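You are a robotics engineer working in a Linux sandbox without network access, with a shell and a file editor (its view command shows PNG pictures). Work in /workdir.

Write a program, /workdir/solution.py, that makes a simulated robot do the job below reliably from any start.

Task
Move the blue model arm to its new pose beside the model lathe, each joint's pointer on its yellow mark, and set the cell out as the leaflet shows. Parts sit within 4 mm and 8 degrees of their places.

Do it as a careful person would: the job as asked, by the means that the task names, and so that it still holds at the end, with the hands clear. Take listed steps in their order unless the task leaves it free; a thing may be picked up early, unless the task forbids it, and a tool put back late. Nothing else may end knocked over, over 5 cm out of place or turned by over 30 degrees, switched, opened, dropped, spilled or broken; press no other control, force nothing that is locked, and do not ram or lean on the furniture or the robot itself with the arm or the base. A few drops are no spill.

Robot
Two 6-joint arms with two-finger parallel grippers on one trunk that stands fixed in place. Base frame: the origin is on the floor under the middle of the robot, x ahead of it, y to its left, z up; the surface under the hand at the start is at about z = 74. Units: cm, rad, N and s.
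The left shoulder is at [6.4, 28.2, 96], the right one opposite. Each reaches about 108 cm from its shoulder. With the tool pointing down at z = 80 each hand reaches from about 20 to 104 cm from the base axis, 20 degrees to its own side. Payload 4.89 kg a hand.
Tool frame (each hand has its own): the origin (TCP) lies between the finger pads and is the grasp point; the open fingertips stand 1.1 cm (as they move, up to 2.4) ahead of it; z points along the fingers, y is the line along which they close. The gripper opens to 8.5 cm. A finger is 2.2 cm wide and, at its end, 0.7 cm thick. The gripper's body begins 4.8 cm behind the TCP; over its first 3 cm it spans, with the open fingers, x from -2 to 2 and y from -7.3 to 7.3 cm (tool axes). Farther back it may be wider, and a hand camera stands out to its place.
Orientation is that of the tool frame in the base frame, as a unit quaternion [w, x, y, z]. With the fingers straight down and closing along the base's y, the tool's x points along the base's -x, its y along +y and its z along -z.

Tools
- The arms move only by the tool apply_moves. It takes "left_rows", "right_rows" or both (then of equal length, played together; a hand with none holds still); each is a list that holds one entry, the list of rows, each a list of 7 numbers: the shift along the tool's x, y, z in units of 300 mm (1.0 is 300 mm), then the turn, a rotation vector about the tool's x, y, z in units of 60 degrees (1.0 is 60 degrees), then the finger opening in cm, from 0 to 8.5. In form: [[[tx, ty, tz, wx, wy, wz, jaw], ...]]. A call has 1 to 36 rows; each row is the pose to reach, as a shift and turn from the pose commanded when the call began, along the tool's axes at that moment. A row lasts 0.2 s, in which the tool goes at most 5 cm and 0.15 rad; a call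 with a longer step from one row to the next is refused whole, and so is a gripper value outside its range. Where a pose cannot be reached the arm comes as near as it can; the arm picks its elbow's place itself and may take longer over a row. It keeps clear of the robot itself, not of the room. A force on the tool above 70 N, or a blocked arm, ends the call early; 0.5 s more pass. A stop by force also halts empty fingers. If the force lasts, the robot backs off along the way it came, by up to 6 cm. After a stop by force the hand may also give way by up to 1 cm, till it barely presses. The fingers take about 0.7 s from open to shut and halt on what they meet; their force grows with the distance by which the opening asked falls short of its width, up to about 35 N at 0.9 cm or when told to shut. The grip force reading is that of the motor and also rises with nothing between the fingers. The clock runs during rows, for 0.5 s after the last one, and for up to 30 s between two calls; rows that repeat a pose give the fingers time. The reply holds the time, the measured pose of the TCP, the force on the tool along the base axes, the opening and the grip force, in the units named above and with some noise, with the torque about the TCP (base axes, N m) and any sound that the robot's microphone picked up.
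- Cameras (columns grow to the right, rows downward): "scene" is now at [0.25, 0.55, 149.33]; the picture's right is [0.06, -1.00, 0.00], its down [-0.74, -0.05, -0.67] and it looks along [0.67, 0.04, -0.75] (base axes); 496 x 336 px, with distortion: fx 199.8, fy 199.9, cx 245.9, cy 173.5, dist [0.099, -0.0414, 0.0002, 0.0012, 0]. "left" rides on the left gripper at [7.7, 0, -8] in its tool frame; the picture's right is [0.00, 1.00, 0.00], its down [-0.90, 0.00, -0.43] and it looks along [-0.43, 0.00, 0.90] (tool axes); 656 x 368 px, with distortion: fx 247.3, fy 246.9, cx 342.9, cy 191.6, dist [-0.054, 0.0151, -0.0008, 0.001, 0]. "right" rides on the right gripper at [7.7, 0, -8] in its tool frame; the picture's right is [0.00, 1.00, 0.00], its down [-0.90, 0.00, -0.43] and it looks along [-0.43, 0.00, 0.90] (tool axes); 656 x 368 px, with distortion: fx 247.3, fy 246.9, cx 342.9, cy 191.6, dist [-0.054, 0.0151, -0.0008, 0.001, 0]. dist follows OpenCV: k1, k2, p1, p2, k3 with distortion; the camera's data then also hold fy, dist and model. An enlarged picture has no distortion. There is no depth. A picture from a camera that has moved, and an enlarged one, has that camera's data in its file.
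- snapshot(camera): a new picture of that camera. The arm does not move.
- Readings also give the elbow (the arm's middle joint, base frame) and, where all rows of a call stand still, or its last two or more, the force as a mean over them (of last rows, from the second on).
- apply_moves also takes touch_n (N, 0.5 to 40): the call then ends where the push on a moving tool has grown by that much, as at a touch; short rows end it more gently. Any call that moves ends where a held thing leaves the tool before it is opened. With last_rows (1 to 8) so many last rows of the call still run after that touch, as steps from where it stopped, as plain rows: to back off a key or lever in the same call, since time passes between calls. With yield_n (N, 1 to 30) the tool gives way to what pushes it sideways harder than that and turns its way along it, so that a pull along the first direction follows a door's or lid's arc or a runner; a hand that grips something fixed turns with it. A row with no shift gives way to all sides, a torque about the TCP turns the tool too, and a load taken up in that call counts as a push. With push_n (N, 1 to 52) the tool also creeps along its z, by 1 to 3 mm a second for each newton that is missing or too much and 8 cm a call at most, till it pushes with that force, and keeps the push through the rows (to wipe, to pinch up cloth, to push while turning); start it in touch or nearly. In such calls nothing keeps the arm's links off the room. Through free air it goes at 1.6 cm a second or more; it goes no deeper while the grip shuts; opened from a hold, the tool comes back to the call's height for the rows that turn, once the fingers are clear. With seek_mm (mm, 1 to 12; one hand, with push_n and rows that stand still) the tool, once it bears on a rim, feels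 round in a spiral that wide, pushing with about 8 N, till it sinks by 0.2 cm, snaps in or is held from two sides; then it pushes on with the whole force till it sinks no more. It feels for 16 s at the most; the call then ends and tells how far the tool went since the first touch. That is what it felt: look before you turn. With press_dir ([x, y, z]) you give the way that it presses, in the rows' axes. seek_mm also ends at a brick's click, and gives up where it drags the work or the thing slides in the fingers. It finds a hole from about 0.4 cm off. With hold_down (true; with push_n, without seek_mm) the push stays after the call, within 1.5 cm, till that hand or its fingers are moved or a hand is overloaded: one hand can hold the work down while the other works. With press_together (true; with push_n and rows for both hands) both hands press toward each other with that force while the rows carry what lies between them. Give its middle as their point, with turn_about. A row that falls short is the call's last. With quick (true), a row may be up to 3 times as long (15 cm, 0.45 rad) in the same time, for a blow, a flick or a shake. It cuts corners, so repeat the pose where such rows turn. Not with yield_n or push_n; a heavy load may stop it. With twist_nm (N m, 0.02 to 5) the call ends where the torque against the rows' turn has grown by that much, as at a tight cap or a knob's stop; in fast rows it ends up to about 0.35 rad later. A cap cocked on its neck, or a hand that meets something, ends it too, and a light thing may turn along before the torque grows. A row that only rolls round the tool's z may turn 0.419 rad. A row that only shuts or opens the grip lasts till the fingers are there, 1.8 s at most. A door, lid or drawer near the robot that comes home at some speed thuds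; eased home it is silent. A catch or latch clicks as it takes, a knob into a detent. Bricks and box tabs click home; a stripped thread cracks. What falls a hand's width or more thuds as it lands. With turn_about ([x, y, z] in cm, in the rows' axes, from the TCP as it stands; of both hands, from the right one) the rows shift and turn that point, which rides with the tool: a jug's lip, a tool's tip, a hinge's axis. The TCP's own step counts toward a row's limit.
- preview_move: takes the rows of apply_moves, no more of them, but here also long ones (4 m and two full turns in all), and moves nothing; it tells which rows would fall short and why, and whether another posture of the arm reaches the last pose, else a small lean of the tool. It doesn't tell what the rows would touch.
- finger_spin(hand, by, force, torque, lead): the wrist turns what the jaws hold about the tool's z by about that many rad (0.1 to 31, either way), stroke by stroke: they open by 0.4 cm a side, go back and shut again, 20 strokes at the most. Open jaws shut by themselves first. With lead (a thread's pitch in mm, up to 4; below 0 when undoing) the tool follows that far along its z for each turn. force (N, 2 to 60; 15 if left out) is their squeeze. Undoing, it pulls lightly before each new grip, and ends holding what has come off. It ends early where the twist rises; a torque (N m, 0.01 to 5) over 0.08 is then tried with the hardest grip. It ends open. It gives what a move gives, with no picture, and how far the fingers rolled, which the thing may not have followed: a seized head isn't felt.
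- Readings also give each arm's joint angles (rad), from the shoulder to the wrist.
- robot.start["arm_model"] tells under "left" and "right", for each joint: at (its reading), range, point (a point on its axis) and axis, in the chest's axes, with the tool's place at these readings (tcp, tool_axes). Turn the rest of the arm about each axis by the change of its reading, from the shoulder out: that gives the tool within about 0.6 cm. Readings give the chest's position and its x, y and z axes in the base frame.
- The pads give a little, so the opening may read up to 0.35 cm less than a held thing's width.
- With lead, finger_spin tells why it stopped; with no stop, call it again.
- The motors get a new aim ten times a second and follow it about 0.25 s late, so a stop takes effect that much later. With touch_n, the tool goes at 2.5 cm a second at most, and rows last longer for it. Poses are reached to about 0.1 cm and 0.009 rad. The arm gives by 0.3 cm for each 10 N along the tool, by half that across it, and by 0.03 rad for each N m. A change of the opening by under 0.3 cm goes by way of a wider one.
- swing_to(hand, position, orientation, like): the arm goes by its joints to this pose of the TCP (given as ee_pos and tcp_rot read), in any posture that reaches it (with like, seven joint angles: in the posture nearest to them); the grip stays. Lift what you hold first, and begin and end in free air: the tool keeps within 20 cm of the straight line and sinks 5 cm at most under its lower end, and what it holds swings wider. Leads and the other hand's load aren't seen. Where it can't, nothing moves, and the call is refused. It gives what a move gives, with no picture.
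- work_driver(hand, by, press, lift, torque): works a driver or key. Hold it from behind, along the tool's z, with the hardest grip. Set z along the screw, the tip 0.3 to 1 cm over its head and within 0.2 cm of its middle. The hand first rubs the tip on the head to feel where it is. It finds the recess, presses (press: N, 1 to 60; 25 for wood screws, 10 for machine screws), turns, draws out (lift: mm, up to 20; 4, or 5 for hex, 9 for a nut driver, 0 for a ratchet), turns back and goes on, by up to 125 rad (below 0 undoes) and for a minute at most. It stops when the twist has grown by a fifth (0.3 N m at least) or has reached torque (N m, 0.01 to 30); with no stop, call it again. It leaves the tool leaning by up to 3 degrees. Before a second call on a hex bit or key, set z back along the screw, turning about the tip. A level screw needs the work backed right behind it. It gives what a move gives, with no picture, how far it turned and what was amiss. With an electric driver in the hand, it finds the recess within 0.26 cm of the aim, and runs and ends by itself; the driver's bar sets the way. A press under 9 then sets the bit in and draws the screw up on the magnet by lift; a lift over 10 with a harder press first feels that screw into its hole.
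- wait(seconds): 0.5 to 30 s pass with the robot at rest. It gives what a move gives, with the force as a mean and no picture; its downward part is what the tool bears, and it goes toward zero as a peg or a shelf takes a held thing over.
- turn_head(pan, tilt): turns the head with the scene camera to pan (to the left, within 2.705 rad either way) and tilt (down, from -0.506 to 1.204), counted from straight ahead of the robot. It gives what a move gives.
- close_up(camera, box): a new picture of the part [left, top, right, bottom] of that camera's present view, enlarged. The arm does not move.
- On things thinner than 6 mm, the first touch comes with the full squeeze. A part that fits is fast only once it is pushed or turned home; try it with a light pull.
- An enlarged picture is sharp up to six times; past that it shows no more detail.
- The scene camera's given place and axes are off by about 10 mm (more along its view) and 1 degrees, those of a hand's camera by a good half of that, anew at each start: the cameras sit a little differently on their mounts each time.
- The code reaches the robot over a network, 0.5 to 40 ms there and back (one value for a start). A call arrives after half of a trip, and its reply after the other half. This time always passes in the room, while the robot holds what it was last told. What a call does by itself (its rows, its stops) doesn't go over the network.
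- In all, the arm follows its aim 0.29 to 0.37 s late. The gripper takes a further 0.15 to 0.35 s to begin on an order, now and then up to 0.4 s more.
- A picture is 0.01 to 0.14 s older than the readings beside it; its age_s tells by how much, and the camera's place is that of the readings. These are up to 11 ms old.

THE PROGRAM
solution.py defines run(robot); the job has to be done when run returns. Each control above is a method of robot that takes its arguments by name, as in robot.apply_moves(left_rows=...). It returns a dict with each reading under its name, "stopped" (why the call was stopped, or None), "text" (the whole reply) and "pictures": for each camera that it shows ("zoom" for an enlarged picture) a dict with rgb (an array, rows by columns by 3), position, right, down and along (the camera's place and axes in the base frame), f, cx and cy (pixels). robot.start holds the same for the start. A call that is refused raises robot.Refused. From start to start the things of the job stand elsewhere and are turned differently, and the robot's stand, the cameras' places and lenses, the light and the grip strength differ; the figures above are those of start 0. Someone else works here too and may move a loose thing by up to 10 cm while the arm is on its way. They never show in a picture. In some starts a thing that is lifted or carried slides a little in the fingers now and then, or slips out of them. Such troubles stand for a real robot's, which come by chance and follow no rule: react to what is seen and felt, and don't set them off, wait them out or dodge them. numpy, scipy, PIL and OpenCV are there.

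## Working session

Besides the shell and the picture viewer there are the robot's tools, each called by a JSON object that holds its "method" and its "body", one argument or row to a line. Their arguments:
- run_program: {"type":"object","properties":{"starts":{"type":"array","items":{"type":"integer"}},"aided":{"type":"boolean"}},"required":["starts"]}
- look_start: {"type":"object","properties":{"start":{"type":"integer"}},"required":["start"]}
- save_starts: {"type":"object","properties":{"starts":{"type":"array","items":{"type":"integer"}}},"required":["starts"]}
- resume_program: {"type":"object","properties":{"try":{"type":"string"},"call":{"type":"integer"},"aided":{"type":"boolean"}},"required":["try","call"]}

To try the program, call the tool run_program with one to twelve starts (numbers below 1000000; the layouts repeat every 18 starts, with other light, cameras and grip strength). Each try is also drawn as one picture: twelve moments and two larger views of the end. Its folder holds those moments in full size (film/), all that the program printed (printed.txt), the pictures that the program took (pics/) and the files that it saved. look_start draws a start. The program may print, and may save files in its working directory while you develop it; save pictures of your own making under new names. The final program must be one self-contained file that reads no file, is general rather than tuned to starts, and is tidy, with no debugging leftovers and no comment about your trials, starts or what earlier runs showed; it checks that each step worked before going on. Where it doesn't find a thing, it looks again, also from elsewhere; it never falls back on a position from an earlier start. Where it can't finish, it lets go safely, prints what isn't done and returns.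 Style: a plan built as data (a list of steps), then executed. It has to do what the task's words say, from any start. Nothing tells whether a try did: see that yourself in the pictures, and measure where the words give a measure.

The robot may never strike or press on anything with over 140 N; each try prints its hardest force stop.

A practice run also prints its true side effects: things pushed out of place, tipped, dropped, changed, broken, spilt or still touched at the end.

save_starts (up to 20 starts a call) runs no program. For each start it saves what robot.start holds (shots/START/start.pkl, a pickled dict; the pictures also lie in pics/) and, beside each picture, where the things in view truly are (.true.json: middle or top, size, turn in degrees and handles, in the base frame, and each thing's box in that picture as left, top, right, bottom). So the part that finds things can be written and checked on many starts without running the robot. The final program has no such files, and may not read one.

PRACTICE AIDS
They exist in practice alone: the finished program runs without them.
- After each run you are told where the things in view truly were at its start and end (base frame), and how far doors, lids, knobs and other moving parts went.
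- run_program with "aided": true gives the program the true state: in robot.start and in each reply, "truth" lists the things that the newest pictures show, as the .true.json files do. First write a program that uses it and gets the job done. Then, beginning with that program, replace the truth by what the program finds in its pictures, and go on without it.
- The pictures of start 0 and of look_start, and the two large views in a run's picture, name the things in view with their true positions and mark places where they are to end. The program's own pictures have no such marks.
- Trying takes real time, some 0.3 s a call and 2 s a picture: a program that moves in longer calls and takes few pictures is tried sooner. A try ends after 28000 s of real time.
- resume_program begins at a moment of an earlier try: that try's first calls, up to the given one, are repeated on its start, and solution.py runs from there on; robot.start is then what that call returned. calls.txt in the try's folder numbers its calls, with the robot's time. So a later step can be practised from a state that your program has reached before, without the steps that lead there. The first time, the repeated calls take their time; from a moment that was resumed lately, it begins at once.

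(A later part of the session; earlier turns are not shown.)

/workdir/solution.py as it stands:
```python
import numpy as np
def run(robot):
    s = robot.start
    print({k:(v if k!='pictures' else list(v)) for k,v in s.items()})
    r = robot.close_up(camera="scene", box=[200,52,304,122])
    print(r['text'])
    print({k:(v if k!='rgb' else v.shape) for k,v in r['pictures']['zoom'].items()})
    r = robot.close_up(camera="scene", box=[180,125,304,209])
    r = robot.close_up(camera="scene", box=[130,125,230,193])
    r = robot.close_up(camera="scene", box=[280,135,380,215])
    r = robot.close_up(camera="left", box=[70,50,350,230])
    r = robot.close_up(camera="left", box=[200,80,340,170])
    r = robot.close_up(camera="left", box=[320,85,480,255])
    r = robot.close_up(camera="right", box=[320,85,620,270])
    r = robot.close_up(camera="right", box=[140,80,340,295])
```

View /workdir/runs/002_start0/pics/001_zoom.png

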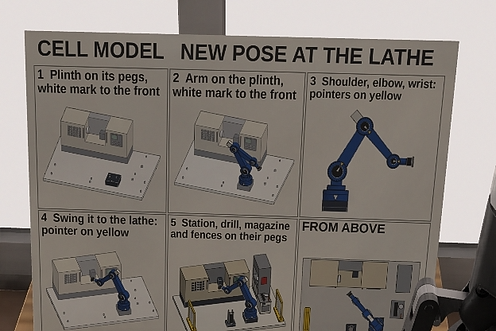

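View /workdir/runs/002_start0/pics/002_zoom.png

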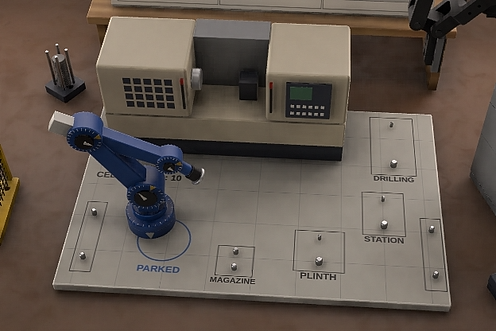

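View /workdir/runs/002_start0/pics/005_zoom.png

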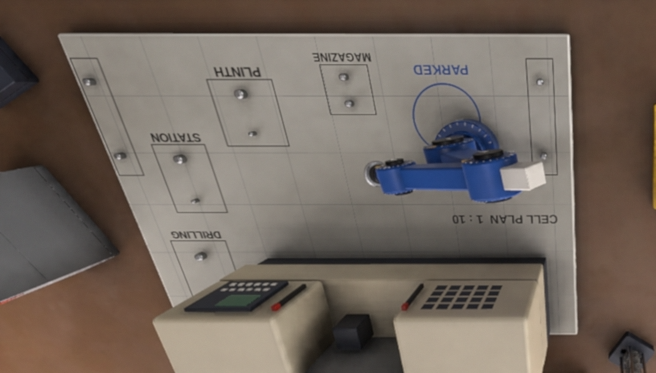

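View /workdir/runs/002_start0/pics/008_zoom.png

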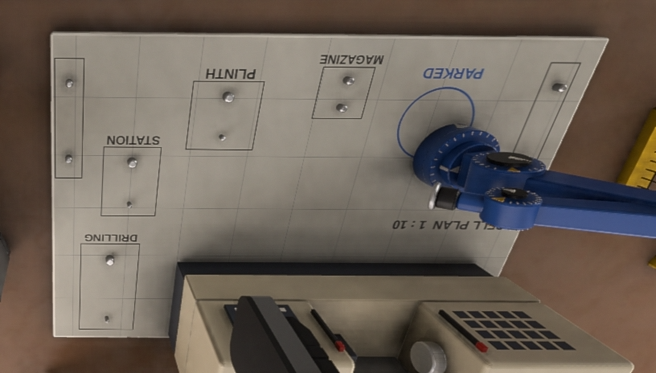

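View /workdir/runs/002_start0/film.png

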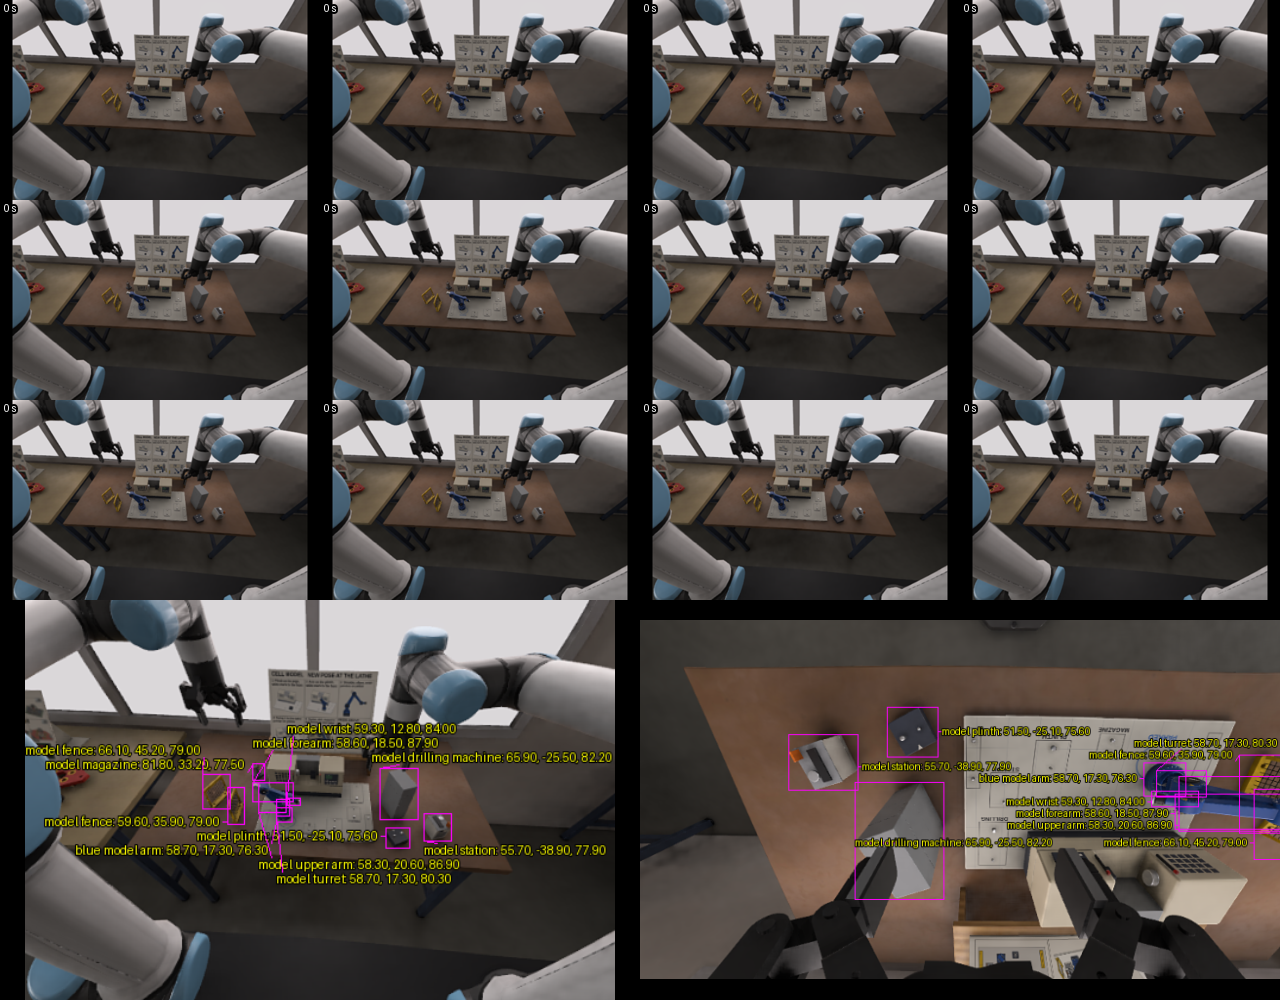

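```bash
cd /workdir; cat > /tmp/sum.py <<'EOF'
import pickle, json, numpy as np, cv2
ims=[]
for s in range(18):
    d=pickle.load(open(f'shots/{s}/start.pkl','rb'))
    th={}
    for c in ['scene','left','right']:
        seen={}
        for t in json.load(open(f'shots/{s}/pics/000_{c}.true.json'))['things']:
            th[(t['name'],tuple(t['centre']))]=t
    print('==',s,d['left_ee_pos'],d['right_ee_pos'],d['head pan, tilt'],d['chest position'], d['pictures']['scene']['position'], d['pictures']['scene']['f'], d['pictures']['left']['f'], d['pictures']['left']['rgb'].shape)
    for k,t in th.items():
        print('   ',t['name'],t['centre'],t.get('size',''),t.get('yaw',''),t.get('foot_top_z',''),t.get('now',''),t.get('pivot',''),t.get('shut_open',''))
    ims.append(cv2.cvtColor(d['pictures']['scene']['rgb'],cv2.COLOR_RGB2BGR))
for k in range(2):
    cv2.imwrite(f'/tmp/scenes{k}.png',np.vstack([np.hstack(ims[9*k+3*i:9*k+3*i+3]) for i in range(3)]))
EOF
python3 /tmp/sum.py
```

```text
== 0 [59.53, 29.99, 113.77] [53.92, -15.35, 105.59] [0.061, 0.841] [0.01, 0.01, 95.98] [  0.25   0.55 149.33] 199.8 247.3 (368, 656, 3)
    model plinth [51.5, -25.1, 75.6] [5.6, 5.6, 3.3] 116.0 [74.0, 77.3]   
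    model station [55.7, -38.9, 77.9] [5.0, 6.6, 7.8] -74.0 [74.0, 81.8]   
    model drilling machine [65.9, -25.5, 82.2] [5.4, 10.0, 16.5] 112.0 [74.0, 90.5]   
    model magazine [81.8, 33.2, 77.5] [4.0, 4.0, 7.0] 146.0 [74.0, 81.0]   
    model fence [59.6, 35.9, 79.0] [2.2, 10.0, 10.0] -88.0 [74.0, 84.0]   
    model fence [66.1, 45.2, 79.0] [2.2, 10.0, 10.0] -111.0 [74.0, 84.0]   
    blue model arm [58.7, 17.3, 76.3] [5.6, 5.6, 2.2] -83.0 [75.2, 77.4]   
    model forearm [58.6, 18.5, 87.9]    60.0 [58.0, 22.5, 90.3] [-75.0, 60.0]
    model upper arm [58.3, 20.6, 86.9]    -30.0 [58.7, 17.3, 81.2] [-60.0, 75.0]
    model wrist [59.3, 12.8, 84.0]    15.0 [59.1, 14.4, 85.5] [-90.0, 90.0]
    model turret [58.7, 17.3, 80.3]    0.0 [58.7, 17.3, 77.4] [-165.0, 165.0]
== 1 [54.84, 11.68, 106.7] [64.5, -43.1, 105.71] [-0.068, 0.826] [-0.01, -0.01, 96.02] [  0.34  -0.61 149.47] 211.1 247.3 (368, 656, 3)
    model plinth [70.6, -31.9, 75.6] [5.6, 5.6, 3.3] 64.0 [74.0, 77.3]   
    model station [65.9, -41.1, 77.9] [5.0, 6.6, 7.8] 14.0 [74.0, 81.8]   
    model drilling machine [76.9, -43.0, 82.2] [5.4, 10.0, 16.5] 65.0 [74.0, 90.5]   
    model magazine [52.0, 26.7, 77.5] [4.0, 4.0, 7.0] -142.0 [74.0, 81.0]   
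    model fence [75.0, 24.8, 79.0] [2.2, 10.0, 10.0] -119.0 [74.0, 84.0]   
    model fence [62.8, 28.9, 79.0] [2.2, 10.0, 10.0] -117.0 [74.0, 84.0]   
    blue model arm [58.5, 6.0, 76.3] [5.6, 5.6, 2.2] -49.0 [75.2, 77.4]   
    model forearm [57.7, 6.9, 87.9]    60.0 [55.0, 10.0, 90.3] [-75.0, 60.0]
    model upper arm [56.3, 8.5, 86.9]    -30.0 [58.5, 6.0, 81.2] [-60.0, 75.0]
    model wrist [61.5, 2.6, 84.0]    15.0 [60.5, 3.8, 85.5] [-90.0, 90.0]
    model turret [58.5, 6.0, 80.3]    0.0 [58.5, 6.0, 77.4] [-165.0, 165.0]
== 2 [54.01, 14.97, 108.41] [49.43, -33.49, 105.31] [-0.157, 0.754] [-0.01, -0.0, 95.99] [  0.65  -1.47 150.12] 235.3 247.3 (368, 656, 3)
    model plinth [73.5, -37.5, 75.6] [5.6, 5.6, 3.3] 132.0 [74.0, 77.3]   
    model station [61.2, -47.4, 77.9] [5.0, 6.6, 7.8] 22.0 [74.0, 81.8]   
    model drilling machine [89.0, -46.3, 82.2] [5.4, 10.0, 16.5] 41.0 [74.0, 90.5]   
    model magazine [90.1, 21.2, 77.5] [4.0, 4.0, 7.0] -66.0 [74.0, 81.0]   
    model fence [80.7, 17.5, 79.0] [2.2, 10.0, 10.0] -109.0 [74.0, 84.0]   
    model fence [70.4, 30.9, 79.0] [2.2, 10.0, 10.0] -106.0 [74.0, 84.0]   
    blue model arm [71.0, -5.8, 76.3] [5.6, 5.6, 2.2] 117.0 [75.2, 77.4]   
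    model wrist [68.9, -1.7, 84.0]    15.0 [69.6, -3.1, 85.5] [-90.0, 90.0]
    model forearm [71.5, -6.8, 87.9]    60.0 [73.4, -10.5, 90.3] [-75.0, 60.0]
    model upper arm [72.5, -8.7, 86.9]    -30.0 [71.0, -5.8, 81.2] [-60.0, 75.0]
    model turret [71.0, -5.8, 80.3]    0.0 [71.0, -5.8, 77.4] [-165.0, 165.0]
== 3 [57.59, 33.31, 106.48] [52.86, -18.61, 115.48] [0.164, 0.824] [-0.0, -0.0, 96.0] [  0.25   1.47 149.49] 200.1 247.3 (368, 656, 3)
    model plinth [56.3, -18.6, 75.6] [5.6, 5.6, 3.3] -24.0 [74.0, 77.3]   
    model station [62.0, -29.7, 77.9] [5.0, 6.6, 7.8] -102.0 [74.0, 81.8]   
    model drilling machine [73.0, -24.3, 82.2] [5.4, 10.0, 16.5] 16.0 [74.0, 90.5]   
    model magazine [50.9, 44.2, 77.5] [4.0, 4.0, 7.0] 36.0 [74.0, 81.0]   
    model fence [55.4, 37.4, 79.0] [2.2, 10.0, 10.0] -95.0 [74.0, 84.0]   
    model fence [73.4, 48.6, 79.0] [2.2, 10.0, 10.0] -58.0 [74.0, 84.0]   
    blue model arm [78.1, 37.7, 75.1] [5.6, 5.6, 2.2] -146.0 [74.0, 76.2]   
    model wrist [74.5, 35.2, 82.9]    15.3 [75.8, 36.1, 84.4] [-90.0, 90.0]
    model forearm [79.3, 38.4, 86.7]    60.0 [82.8, 40.8, 88.9] [-75.0, 60.0]
    model upper arm [81.0, 39.6, 85.6]    -32.0 [78.1, 37.7, 80.0] [-60.0, 75.0]
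    model turret [78.1, 37.7, 79.1]    -0.0 [78.1, 37.7, 76.2] [-165.0, 165.0]
== 4 [57.29, 18.67, 114.12] [51.5, -22.14, 114.81] [0.049, 0.869] [-0.0, -0.0, 96.0] [7.0000e-02 4.3000e-01 1.4908e+02] 202.3 247.3 (368, 656, 3)
    model plinth [53.0, -28.0, 75.6] [5.6, 5.6, 3.3] 136.0 [74.0, 77.3]   
    model station [50.2, -40.7, 77.9] [5.0, 6.6, 7.8] -1.0 [74.0, 81.8]   
    model drilling machine [73.7, -33.0, 82.2] [5.4, 10.0, 16.5] -156.0 [74.0, 90.5]   
    model magazine [56.5, 41.6, 77.5] [4.0, 4.0, 7.0] -6.0 [74.0, 81.0]   
    model fence [76.2, 28.9, 79.0] [2.2, 10.0, 10.0] -103.0 [74.0, 84.0]   
    model fence [57.6, 29.3, 79.0] [2.2, 10.0, 10.0] -96.0 [74.0, 84.0]   
    blue model arm [55.8, 9.5, 76.3] [5.6, 5.6, 2.2] 157.0 [75.2, 77.4]   
    model forearm [56.9, 9.1, 87.9]    60.0 [60.7, 7.5, 90.3] [-75.0, 60.0]
    model upper arm [58.9, 8.2, 86.9]    -30.0 [55.8, 9.5, 81.2] [-60.0, 75.0]
    model wrist [51.6, 11.3, 84.0]    15.0 [53.1, 10.7, 85.5] [-90.0, 90.0]
    model turret [55.8, 9.5, 80.3]    0.0 [55.8, 9.5, 77.4] [-165.0, 165.0]
== 5 [46.91, 7.1, 115.0] [46.3, -31.58, 114.42] [-0.115, 0.752] [-0.03, -0.02, 95.98] [  0.72  -1.07 150.14] 242.7 247.3 (368, 656, 3)
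    model plinth [67.7, -41.0, 75.6] [5.6, 5.6, 3.3] -41.0 [74.0, 77.3]   
    model station [79.1, -53.3, 77.9] [5.0, 6.6, 7.8] 4.0 [74.0, 81.8]   
    model drilling machine [80.4, -42.6, 82.2] [5.4, 10.0, 16.5] 25.0 [74.0, 90.5]   
    model magazine [66.6, 23.5, 77.5] [4.0, 4.0, 7.0] 168.0 [74.0, 81.0]   
    model fence [80.0, 19.5, 79.0] [2.2, 10.0, 10.0] -87.0 [74.0, 84.0]   
    model fence [83.1, 26.5, 79.0] [2.2, 10.0, 10.0] -78.0 [74.0, 84.0]   
    blue model arm [74.4, 5.4, 76.3] [5.6, 5.6, 2.2] 52.0 [75.2, 77.4]   
    model forearm [73.7, 4.5, 87.9]    60.0 [71.2, 1.3, 90.3] [-75.0, 60.0]
    model upper arm [72.4, 2.8, 86.9]    -30.0 [74.4, 5.4, 81.2] [-60.0, 75.0]
    model wrist [77.2, 9.0, 84.0]    15.0 [76.2, 7.8, 85.5] [-90.0, 90.0]
    model turret [74.4, 5.4, 80.3]    0.0 [74.4, 5.4, 77.4] [-165.0, 165.0]
== 6 [55.31, 8.87, 107.38] [51.78, -30.33, 108.86] [-0.176, 0.874] [-0.02, 0.01, 95.99] [-8.0000e-02 -1.5200e+00  1.4904e+02] 210.7 247.3 (368, 656, 3)
    model plinth [45.5, -46.1, 75.6] [5.6, 5.6, 3.3] -91.0 [74.0, 77.3]   
    model station [75.5, -41.8, 77.9] [5.0, 6.6, 7.8] 66.0 [74.0, 81.8]   
    model drilling machine [72.0, -33.0, 82.2] [5.4, 10.0, 16.5] 91.0 [74.0, 90.5]   
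    model magazine [50.0, 30.3, 77.5] [4.0, 4.0, 7.0] -140.0 [74.0, 81.0]   
    model fence [57.2, 24.0, 79.0] [2.2, 10.0, 10.0] -87.0 [74.0, 84.0]   
    model fence [67.2, 32.5, 79.0] [2.2, 10.0, 10.0] -94.0 [74.0, 84.0]   
    blue model arm [41.5, 5.5, 75.7] [5.6, 5.6, 2.2] 80.0 [73.9, 77.6]   
    model forearm [38.6, 4.2, 86.9]    60.0 [37.3, 0.1, 89.0] [-75.0, 60.0]
    model wrist [40.5, 9.9, 83.5]    15.0 [39.8, 8.3, 84.9] [-90.0, 90.0]
    model upper arm [38.4, 2.1, 85.8]    -31.3 [40.4, 5.5, 80.5] [-60.0, 75.0]
    model turret [40.6, 5.5, 79.6]    -0.2 [41.3, 5.5, 76.8] [-165.0, 165.0]
    model leaflet [90.8, -3.9, 98.3] [42.0, 19.3, 26.5] -89.0 [85.0, 111.5]   
== 7 [56.4, 23.94, 108.19] [51.68, -21.74, 115.74] [-0.182, 0.602] [0.02, 0.02, 95.99] [  1.31  -1.83 151.6 ] 224.7 247.3 (368, 656, 3)
    model plinth [74.6, -37.1, 75.6] [5.6, 5.6, 3.3] 171.0 [74.0, 77.3]   
    model station [66.6, -49.0, 77.9] [5.0, 6.6, 7.8] -123.0 [74.0, 81.8]   
    model drilling machine [88.0, -39.2, 82.2] [5.4, 10.0, 16.5] 91.0 [74.0, 90.5]   
    model magazine [84.1, 24.9, 77.5] [4.0, 4.0, 7.0] -29.0 [74.0, 81.0]   
    model fence [66.6, 20.7, 79.0] [2.2, 10.0, 10.0] -97.0 [74.0, 84.0]   
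    model fence [83.0, 33.6, 79.0] [2.2, 10.0, 10.0] -63.0 [74.0, 84.0]   
    blue model arm [61.5, 30.5, 75.1] [5.6, 5.6, 2.2] 89.0 [74.0, 76.2]   
    model forearm [61.5, 29.1, 86.7]    60.0 [61.4, 24.9, 88.9] [-75.0, 60.0]
    model upper arm [61.5, 27.0, 85.6]    -32.0 [61.5, 30.5, 80.0] [-60.0, 75.0]
    model wrist [61.6, 34.9, 82.9]    15.3 [61.5, 33.3, 84.4] [-90.0, 90.0]
    model turret [61.5, 30.5, 79.1]    -0.0 [61.5, 30.5, 76.2] [-165.0, 165.0]
== 8 [66.19, 28.96, 106.91] [52.61, -19.3, 109.63] [0.005, 0.815] [0.01, 0.01, 95.99] [4.2000e-01 5.0000e-02 1.4956e+02] 213.5 247.3 (368, 656, 3)
    model plinth [52.5, -31.2, 75.6] [5.6, 5.6, 3.3] -178.0 [74.0, 77.3]   
    model station [61.6, -24.8, 77.9] [5.0, 6.6, 7.8] -49.0 [74.0, 81.8]   
    model drilling machine [73.3, -25.2, 82.2] [5.4, 10.0, 16.5] 8.0 [74.0, 90.5]   
    model magazine [81.7, 31.5, 77.5] [4.0, 4.0, 7.0] 150.0 [74.0, 81.0]   
    model fence [57.6, 32.1, 79.0] [2.2, 10.0, 10.0] -112.0 [74.0, 84.0]   
    model fence [68.0, 45.6, 79.0] [2.2, 10.0, 10.0] -96.0 [74.0, 84.0]   
    blue model arm [65.9, 5.0, 76.3] [5.6, 5.6, 2.2] -165.0 [75.2, 77.4]   
    model forearm [67.0, 5.3, 87.9]    60.0 [70.9, 6.4, 90.3] [-75.0, 60.0]
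    model upper arm [69.0, 5.9, 86.9]    -30.0 [65.9, 5.0, 81.2] [-60.0, 75.0]
    model wrist [61.4, 3.8, 84.0]    15.0 [63.0, 4.2, 85.5] [-90.0, 90.0]
    model turret [65.9, 5.0, 80.3]    0.0 [65.9, 5.0, 77.4] [-165.0, 165.0]
    model leaflet [95.9, 5.0, 98.3] [42.0, 19.3, 26.5] -90.0 [85.0, 111.5]   
== 9 [52.06, 20.84, 113.49] [58.94, -33.49, 110.3] [0.106, 0.833] [-0.0, -0.01, 95.99] [  0.26   0.95 149.4 ] 211.1 247.3 (368, 656, 3)
    model plinth [63.3, -40.2, 75.6] [5.6, 5.6, 3.3] 147.0 [74.0, 77.3]   
    model station [64.3, -24.3, 77.9] [5.0, 6.6, 7.8] -148.0 [74.0, 81.8]   
    model drilling machine [78.2, -25.5, 82.2] [5.4, 10.0, 16.5] 101.0 [74.0, 90.5]   
    model magazine [53.8, 32.9, 77.5] [4.0, 4.0, 7.0] -97.0 [74.0, 81.0]   
    model fence [64.5, 35.4, 79.0] [2.2, 10.0, 10.0] -77.0 [74.0, 84.0]   
    model fence [64.7, 46.0, 79.0] [2.2, 10.0, 10.0] -119.0 [74.0, 84.0]   
    blue model arm [60.2, -2.1, 76.3] [5.6, 5.6, 2.2] -129.0 [75.2, 77.4]   
    model forearm [60.9, -1.2, 87.9]    60.0 [63.5, 2.0, 90.3] [-75.0, 60.0]
    model upper arm [62.2, 0.4, 86.9]    -30.0 [60.2, -2.1, 81.2] [-60.0, 75.0]
    model wrist [57.3, -5.7, 84.0]    15.0 [58.3, -4.4, 85.5] [-90.0, 90.0]
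    model turret [60.2, -2.1, 80.3]    0.0 [60.2, -2.1, 77.4] [-165.0, 165.0]
== 10 [60.47, 32.06, 106.98] [53.73, -15.98, 111.29] [0.056, 0.792] [0.01, -0.01, 96.02] [  0.54   0.51 149.77] 197.7 247.3 (368, 656, 3)
    model plinth [64.5, -28.8, 75.6] [5.6, 5.6, 3.3] -29.0 [74.0, 77.3]   
    model station [70.6, -18.6, 77.9] [5.0, 6.6, 7.8] 104.0 [74.0, 81.8]   
    model drilling machine [86.9, -27.8, 82.2] [5.4, 10.0, 16.5] -69.0 [74.0, 90.5]   
    model magazine [52.1, 43.9, 77.5] [4.0, 4.0, 7.0] -156.0 [74.0, 81.0]   
    model fence [77.9, 40.9, 79.0] [2.2, 10.0, 10.0] -102.0 [74.0, 84.0]   
    model fence [66.0, 39.5, 79.0] [2.2, 10.0, 10.0] -117.0 [74.0, 84.0]   
    blue model arm [66.4, 18.1, 76.3] [5.6, 5.6, 2.2] 87.0 [75.2, 77.4]   
    model forearm [66.3, 16.9, 87.9]    60.0 [66.1, 12.8, 90.3] [-75.0, 60.0]
    model wrist [66.6, 22.6, 84.0]    15.0 [66.5, 21.0, 85.5] [-90.0, 90.0]
    model upper arm [66.2, 14.8, 86.9]    -30.0 [66.4, 18.1, 81.2] [-60.0, 75.0]
    model turret [66.4, 18.1, 80.3]    0.0 [66.4, 18.1, 77.4] [-165.0, 165.0]
== 11 [63.36, 22.19, 110.55] [51.28, -22.65, 107.12] [0.178, 0.88] [0.02, 0.0, 95.99] [-1.2000e-01  1.5200e+00  1.4899e+02] 203.3 247.3 (368, 656, 3)
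    model plinth [53.6, -32.1, 75.6] [5.6, 5.6, 3.3] 73.0 [74.0, 77.3]   
    model station [56.4, -22.1, 77.9] [5.0, 6.6, 7.8] -84.0 [74.0, 81.8]   
    model drilling machine [81.5, -22.5, 82.2] [5.4, 10.0, 16.5] -116.0 [74.0, 90.5]   
    model magazine [69.5, 52.0, 77.5] [4.0, 4.0, 7.0] 43.0 [74.0, 81.0]   
    model fence [61.8, 38.3, 79.0] [2.2, 10.0, 10.0] -86.0 [74.0, 84.0]   
    model fence [56.2, 47.6, 79.0] [2.2, 10.0, 10.0] -97.0 [74.0, 84.0]   
    blue model arm [61.0, 5.9, 76.3] [5.6, 5.6, 2.2] -88.0 [75.2, 77.4]   
    model upper arm [60.9, 9.2, 86.9]    -30.0 [61.0, 5.9, 81.2] [-60.0, 75.0]
    model forearm [61.0, 7.1, 87.9]    60.0 [60.9, 11.2, 90.3] [-75.0, 60.0]
    model wrist [61.2, 1.4, 84.0]    15.0 [61.1, 3.0, 85.5] [-90.0, 90.0]
    model leaflet [90.7, 10.2, 98.3] [42.0, 19.3, 26.5] -90.0 [85.0, 111.5]   
    model turret [61.0, 5.9, 80.3]    0.0 [61.0, 5.9, 77.4] [-165.0, 165.0]
== 12 [53.06, 18.09, 112.26] [60.97, -30.71, 112.81] [0.002, 0.822] [-0.02, -0.01, 96.0] [3.800e-01 2.000e-02 1.495e+02] 217.2 247.3 (368, 656, 3)
    model plinth [69.8, -35.0, 75.6] [5.6, 5.6, 3.3] -22.0 [74.0, 77.3]   
    model station [54.8, -35.0, 77.9] [5.0, 6.6, 7.8] -71.0 [74.0, 81.8]   
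    model drilling machine [81.7, -36.8, 82.2] [5.4, 10.0, 16.5] 137.0 [74.0, 90.5]   
    model magazine [61.2, 24.6, 77.5] [4.0, 4.0, 7.0] 17.0 [74.0, 81.0]   
    model fence [82.6, 23.3, 79.0] [2.2, 10.0, 10.0] -92.0 [74.0, 84.0]   
    model fence [58.8, 34.8, 79.0] [2.2, 10.0, 10.0] -107.0 [74.0, 84.0]   
    blue model arm [51.2, 5.1, 75.1] [5.6, 5.6, 2.2] -67.0 [74.0, 76.2]   
    model forearm [50.7, 6.3, 86.7]    60.0 [49.1, 10.2, 88.9] [-75.0, 60.0]
    model upper arm [49.9, 8.3, 85.6]    -31.9 [51.2, 5.1, 80.0] [-60.0, 75.0]
    model wrist [52.9, 0.9, 82.9]    15.3 [52.3, 2.5, 84.4] [-90.0, 90.0]
    model turret [51.2, 5.1, 79.1]    0.0 [51.2, 5.1, 76.2] [-165.0, 165.0]
== 13 [53.19, 17.71, 114.38] [59.02, -22.19, 112.97] [0.122, 0.901] [0.02, -0.02, 96.01] [ -0.18   1.03 148.81] 236.6 247.3 (368, 656, 3)
    model plinth [41.1, -26.8, 75.6] [5.6, 5.6, 3.3] -176.0 [74.0, 77.3]   
    model station [60.4, -23.5, 77.9] [5.0, 6.6, 7.8] 145.0 [74.0, 81.8]   
    model drilling machine [73.0, -32.8, 82.2] [5.4, 10.0, 16.5] 76.0 [74.0, 90.5]   
    model magazine [43.4, 35.3, 77.5] [4.0, 4.0, 7.0] 59.0 [74.0, 81.0]   
    model fence [72.2, 31.4, 79.0] [2.2, 10.0, 10.0] -119.0 [74.0, 84.0]   
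    model fence [57.9, 43.3, 79.0] [2.2, 10.0, 10.0] -122.0 [74.0, 84.0]   
    blue model arm [50.2, 11.3, 76.3] [5.6, 5.6, 2.2] 49.0 [75.2, 77.4]   
    model forearm [49.5, 10.4, 87.9]    60.0 [46.8, 7.3, 90.3] [-75.0, 60.0]
    model upper arm [48.1, 8.8, 86.9]    -30.0 [50.2, 11.3, 81.2] [-60.0, 75.0]
    model wrist [53.2, 14.8, 84.0]    15.0 [52.2, 13.6, 85.5] [-90.0, 90.0]
    model turret [50.2, 11.3, 80.3]    0.0 [50.2, 11.3, 77.4] [-165.0, 165.0]
    model leaflet [90.9, 5.0, 98.3] [42.0, 19.3, 26.5] -90.0 [85.0, 111.5]   
== 14 [53.49, 16.78, 115.67] [47.82, -29.25, 114.43] [-0.01, 0.747] [0.01, -0.0, 96.0] [ 8.100e-01 -1.000e-01  1.502e+02] 236.6 247.3 (368, 656, 3)
    model plinth [64.5, -40.0, 75.6] [5.6, 5.6, 3.3] -52.0 [74.0, 77.3]   
    model station [69.9, -29.5, 77.9] [5.0, 6.6, 7.8] -178.0 [74.0, 81.8]   
    model drilling machine [81.5, -35.8, 82.2] [5.4, 10.0, 16.5] -78.0 [74.0, 90.5]   
    model magazine [75.9, 44.8, 77.5] [4.0, 4.0, 7.0] -104.0 [74.0, 81.0]   
    model fence [93.2, 29.2, 79.0] [2.2, 10.0, 10.0] -125.0 [74.0, 84.0]   
    model fence [78.7, 30.6, 79.0] [2.2, 10.0, 10.0] -79.0 [74.0, 84.0]   
    blue model arm [80.8, 12.9, 76.3] [5.6, 5.6, 2.2] 85.0 [75.2, 77.4]   
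    model forearm [80.7, 11.8, 87.9]    60.0 [80.4, 7.7, 90.3] [-75.0, 60.0]
    model upper arm [80.6, 9.7, 86.9]    -30.0 [80.8, 12.9, 81.2] [-60.0, 75.0]
    model wrist [81.2, 17.5, 84.0]    15.0 [81.1, 15.9, 85.5] [-90.0, 90.0]
    model turret [80.8, 12.9, 80.3]    0.0 [80.8, 12.9, 77.4] [-165.0, 165.0]
== 15 [52.8, 18.82, 107.76] [55.53, -25.14, 112.68] [0.016, 0.82] [0.01, 0.01, 95.99] [4.0000e-01 1.4000e-01 1.4952e+02] 229.5 247.3 (368, 656, 3)
    model plinth [47.5, -30.6, 75.6] [5.6, 5.6, 3.3] -161.0 [74.0, 77.3]   
    model station [65.3, -32.1, 77.9] [5.0, 6.6, 7.8] 1.0 [74.0, 81.8]   
    model drilling machine [80.2, -25.4, 82.2] [5.4, 10.0, 16.5] 1.0 [74.0, 90.5]   
    model magazine [55.9, 36.2, 77.5] [4.0, 4.0, 7.0] 17.0 [74.0, 81.0]   
    model fence [77.8, 30.5, 79.0] [2.2, 10.0, 10.0] -91.0 [74.0, 84.0]   
    model fence [66.6, 42.1, 79.0] [2.2, 10.0, 10.0] -108.0 [74.0, 84.0]   
    blue model arm [65.5, 15.2, 76.3] [5.6, 5.6, 2.2] -78.0 [75.2, 77.4]   
    model forearm [65.2, 16.3, 87.9]    60.0 [64.4, 20.3, 90.3] [-75.0, 60.0]
    model upper arm [64.8, 18.4, 86.9]    -30.0 [65.5, 15.2, 81.2] [-60.0, 75.0]
    model wrist [66.4, 10.7, 84.0]    15.0 [66.1, 12.3, 85.5] [-90.0, 90.0]
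    model turret [65.5, 15.2, 80.3]    0.0 [65.5, 15.2, 77.4] [-165.0, 165.0]
== 16 [54.62, 12.56, 107.49] [65.15, -45.48, 111.31] [0.005, 0.824] [-0.01, 0.01, 95.99] [3.8000e-01 4.0000e-02 1.4948e+02] 200.9 247.3 (368, 656, 3)
    model plinth [50.3, -35.0, 75.6] [5.6, 5.6, 3.3] 70.0 [74.0, 77.3]   
    model station [62.3, -38.5, 77.9] [5.0, 6.6, 7.8] -76.0 [74.0, 81.8]   
    model drilling machine [74.5, -34.0, 82.2] [5.4, 10.0, 16.5] 71.0 [74.0, 90.5]   
    model magazine [71.0, 41.1, 77.5] [4.0, 4.0, 7.0] -76.0 [74.0, 81.0]   
    model fence [61.6, 27.9, 79.0] [2.2, 10.0, 10.0] -74.0 [74.0, 84.0]   
    model fence [79.0, 30.1, 79.0] [2.2, 10.0, 10.0] -65.0 [74.0, 84.0]   
    blue model arm [60.7, -4.5, 76.3] [5.6, 5.6, 2.2] -179.0 [75.2, 77.4]   
    model forearm [61.8, -4.5, 87.9]    60.0 [65.9, -4.4, 90.3] [-75.0, 60.0]
    model upper arm [64.0, -4.4, 86.9]    -30.0 [60.7, -4.5, 81.2] [-60.0, 75.0]
    model wrist [56.1, -4.5, 84.0]    15.0 [57.7, -4.5, 85.5] [-90.0, 90.0]
    model turret [60.7, -4.5, 80.3]    0.0 [60.7, -4.5, 77.4] [-165.0, 165.0]
    model leaflet [95.9, 0.0, 98.3] [42.0, 19.3, 26.5] -90.0 [85.0, 111.5]   
== 17 [52.66, 19.21, 113.95] [59.19, -31.4, 114.64] [-0.061, 0.819] [0.0, -0.01, 96.0] [  0.38  -0.55 149.53] 205.2 247.3 (368, 656, 3)
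    model plinth [55.4, -34.7, 75.6] [5.6, 5.6, 3.3] -123.0 [74.0, 77.3]   
    model station [62.3, -24.0, 77.9] [5.0, 6.6, 7.8] -155.0 [74.0, 81.8]   
    model drilling machine [74.2, -36.2, 82.2] [5.4, 10.0, 16.5] -164.0 [74.0, 90.5]   
    model magazine [54.6, 37.0, 77.5] [4.0, 4.0, 7.0] -85.0 [74.0, 81.0]   
    model fence [72.7, 33.1, 79.0] [2.2, 10.0, 10.0] -102.0 [74.0, 84.0]   
    model fence [79.2, 38.5, 79.0] [2.2, 10.0, 10.0] -83.0 [74.0, 84.0]   
    blue model arm [65.5, 13.2, 76.3] [5.6, 5.6, 2.2] 22.0 [75.2, 77.4]   
    model forearm [64.4, 12.7, 87.9]    60.0 [60.6, 11.2, 90.3] [-75.0, 60.0]
    model upper arm [62.4, 11.9, 86.9]    -30.0 [65.5, 13.2, 81.2] [-60.0, 75.0]
    model wrist [69.7, 14.9, 84.0]    15.0 [68.2, 14.3, 85.5] [-90.0, 90.0]
    model turret [65.5, 13.2, 80.3]    0.0 [65.5, 13.2, 77.4] [-165.0, 165.0]
```

View /tmp/scenes0.png

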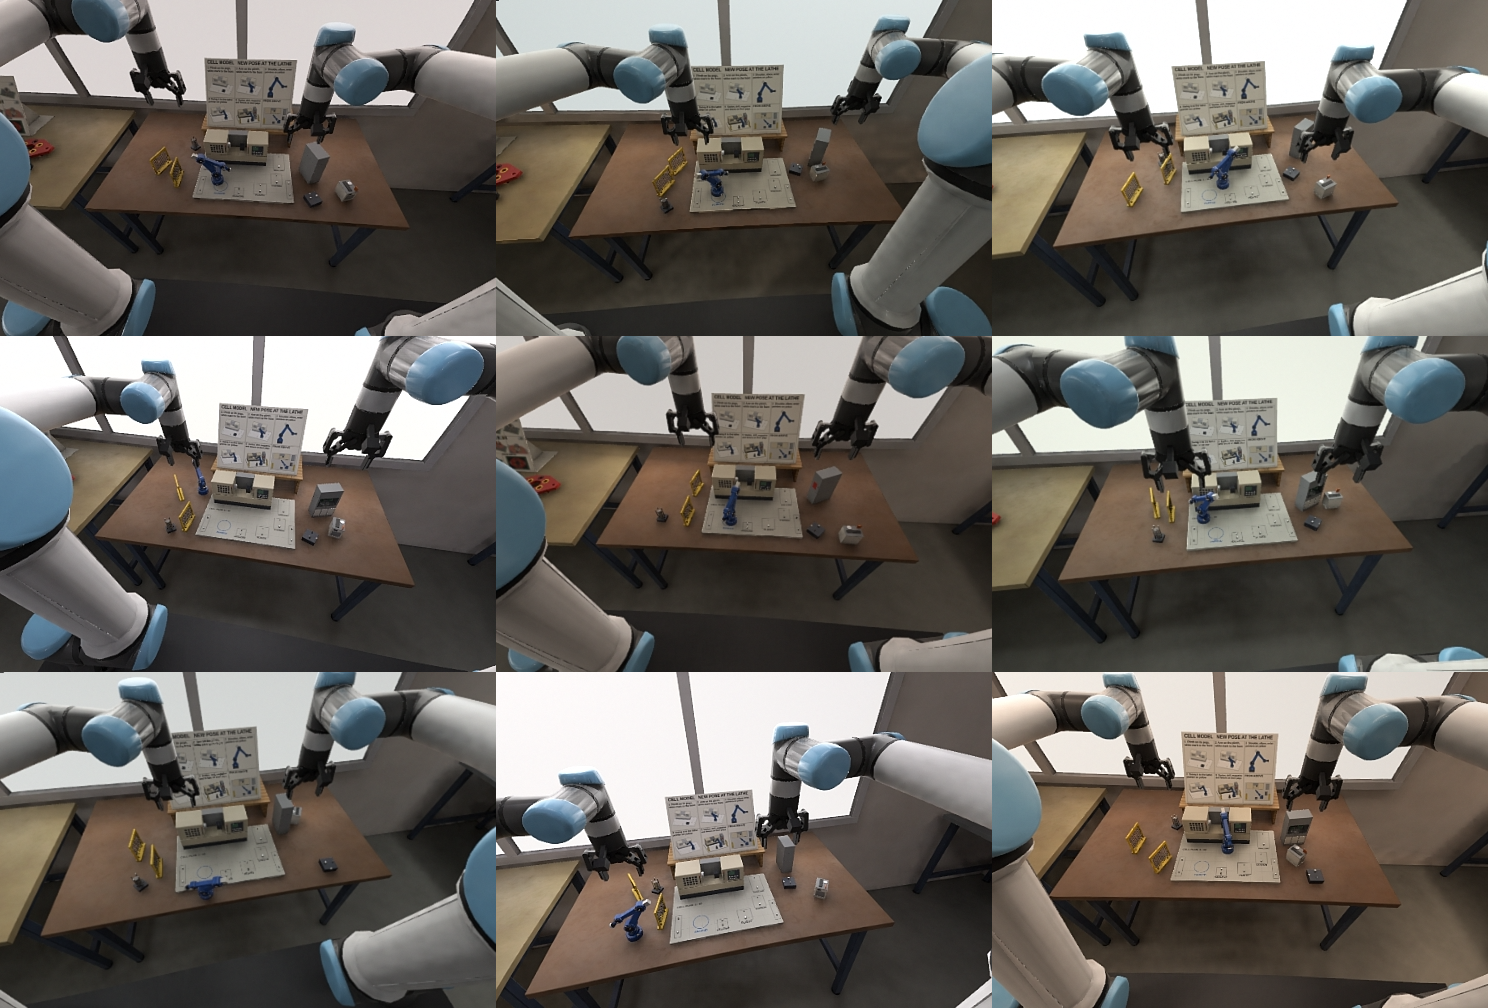

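View /tmp/scenes1.png

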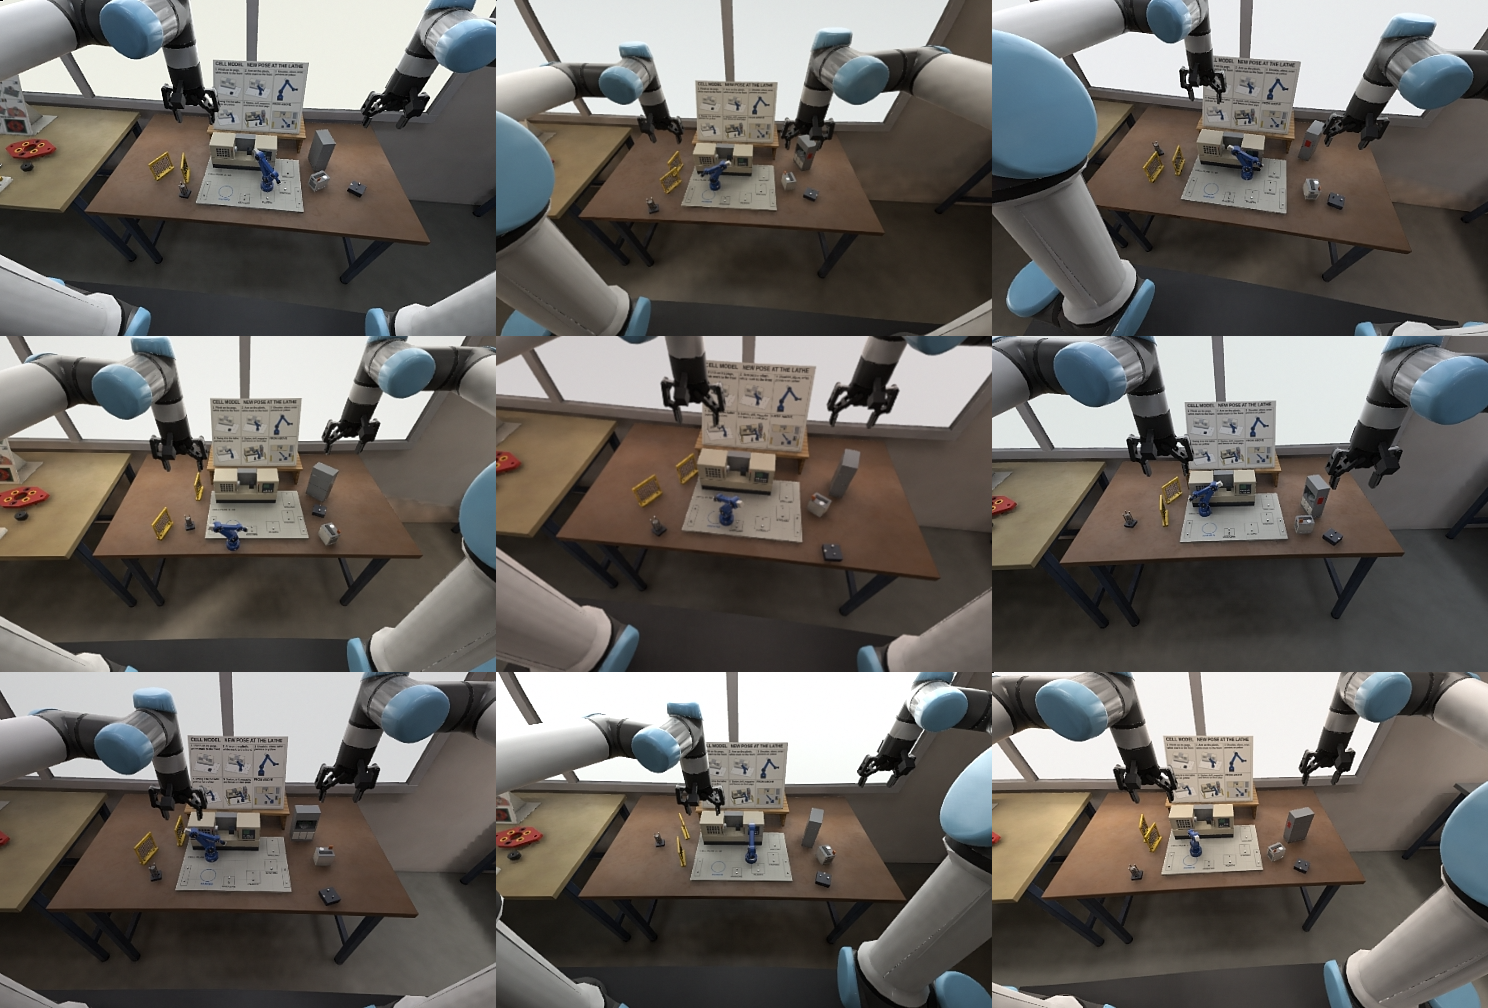

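```bash
mkdir -p /workdir/dev; cd /workdir; cat > dev/xlib.py <<'EOF'
import numpy as np, cv2, pickle, time
from scipy.spatial.transform import Rotation as Rot
CAM_P=np.array([7.7,0,-8.0])
CAM_R=np.array([[0,1,0],[-0.9021,0,-0.4315],[-0.4315,0,0.9021]]).T   # columns right, down, along in tool
def unit(v): v=np.asarray(v,float); return v/np.linalg.norm(v)
def down(yaw_deg):
    return Rot.from_euler('z',yaw_deg,degrees=True).as_matrix()@np.diag([-1.,1,-1])
def q2R(q): return Rot.from_quat([q[1],q[2],q[3],q[0]]).as_matrix()
def R2q(R):
    q=Rot.from_matrix(R).as_quat(); return [float(q[3]),float(q[0]),float(q[1]),float(q[2])]
class Bot:
    def __init__(s,robot):
        s.r=robot; s.last=robot.start; s.jaw={'left':8.5,'right':8.5}; s.n=0; s.log=[]
    def pose(s,h): return np.array(s.last[h+'_ee_pos'],float), q2R(s.last[h+'_tcp_rot'])
    def path(s,h,way,step=4.0,ang=0.13,**kw):
        p0,R0=s.pose(h); pts=[]; p,R=p0,R0; j=s.jaw[h]
        for w in way:
            p1,R1=np.asarray(w[0],float),w[1]; j=w[2] if len(w)>2 and w[2] is not None else j
            rv=Rot.from_matrix(R.T@R1).as_rotvec()
            n=max(1,int(np.ceil(max(np.linalg.norm(p1-p)/step,np.linalg.norm(rv)/ang))))
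            for i in range(1,n+1): pts.append((p+(p1-p)*i/n,R@Rot.from_rotvec(rv*i/n).as_matrix(),j))
            p,R=p1,R1
        while pts:
            chunk,pts=pts[:36],pts[36:]
            rows=[[*(R0.T@(p-p0)/30),*(Rot.from_matrix(R0.T@R).as_rotvec()/(np.pi/3)),j] for p,R,j in chunk]
            s.last=s.r.apply_moves(**{h+'_rows':[[[float(x) for x in r] for r in rows]]},**kw)
            s.jaw[h]=chunk[-1][2]
            if s.last['stopped']: print('STOPPED',s.last['stopped']); break
            p0,R0=chunk[-1][0],chunk[-1][1]
        return s.last
    def goto(s,h,p,R,jaw=None,**kw):
        r=s.path(h,[(p,R,jaw)],**kw); pm,Rm=s.pose(h)
        e=np.linalg.norm(pm-p)
        if e>0.5: print('short',h,np.round(p,1),pm,r['text'][:200].replace('\n','|'))
        return r
    def view_pose(s,target,az,el,dist,flip=False):
        # camera looks at the target heading az (deg), el below the horizon
        a,e=np.radians(az),np.radians(el)
        along=np.array([np.cos(a)*np.cos(e),np.sin(a)*np.cos(e),-np.sin(e)])
        right=np.array([-np.sin(a),np.cos(a),0])*(-1 if flip else 1)
        dn=np.cross(along,right)
        R=np.column_stack([right,dn,along])@CAM_R.T
        c=np.asarray(target,float)-dist*along
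        return c-R@CAM_P,R
    def cam(s,h):
        p,R=s.pose(h); return p+R@CAM_P,R@CAM_R
    def zoom(s,h,target,half,name=None):
        c,C=s.cam(h); v=C.T@(np.asarray(target,float)-c)
        u=342.9+247.3*v[0]/v[2]; w=191.6+247*v[1]/v[2]; hh=247.3*half/v[2]; hw=hh*656/368
        u=np.clip(u,hw,656-hw); w=np.clip(w,hh,368-hh)
        r=s.r.close_up(camera=h,box=[int(max(0,u-hw)),int(max(0,w-hh)),int(min(656,u+hw)),int(min(368,w+hh))])
        return s.keep(r,'zoom',h,name)
    def snap(s,cam,name=None):
        return s.keep(s.r.snapshot(camera=cam),cam,cam,name)
    def keep(s,r,key,h,name):
        pic=dict(r['pictures'][key]); pic['name']=name; pic['hand']=h; pic['truth']=r.get('truth')
        if h!='scene': pic['tool']=s.pose(h)
        s.log.append(pic); return pic
    def save(s): pickle.dump(s.log,open('pics.pkl','wb'))
EOF
cat > dev/x1.py <<'EOF'
def run(robot):
    b=Bot(robot)
    t=time.time()
    r=b.goto('left',[45,40,118],down(0)); print(time.time()-t, list(r.get('pictures',{})), r['text'])
    p,R=b.view_pose([93,8,98],0,30,42,flip=True); print(p)
    b.goto('right',[54,-15,115],down(0))
    try:
        b.last=robot.swing_to(hand='right',position=list(p),orientation=R2q(R)); print(b.last['text'])
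    except robot.Refused as e: print(e)
    pic=b.snap('right','leaf'); print({k:v for k,v in pic.items() if k not in('rgb','truth')}); print(pic['truth'])
    for i,z in enumerate([(96,102),(89,90.5)]):
        for j,y in enumerate([21,7.5,-6]):
            b.zoom('right',[z[0],y,z[1]],7.0,f'panel{i}{j}')
    b.save()
EOF
cat dev/xlib.py dev/x1.py > solution.py
```

```text
(no output)
```

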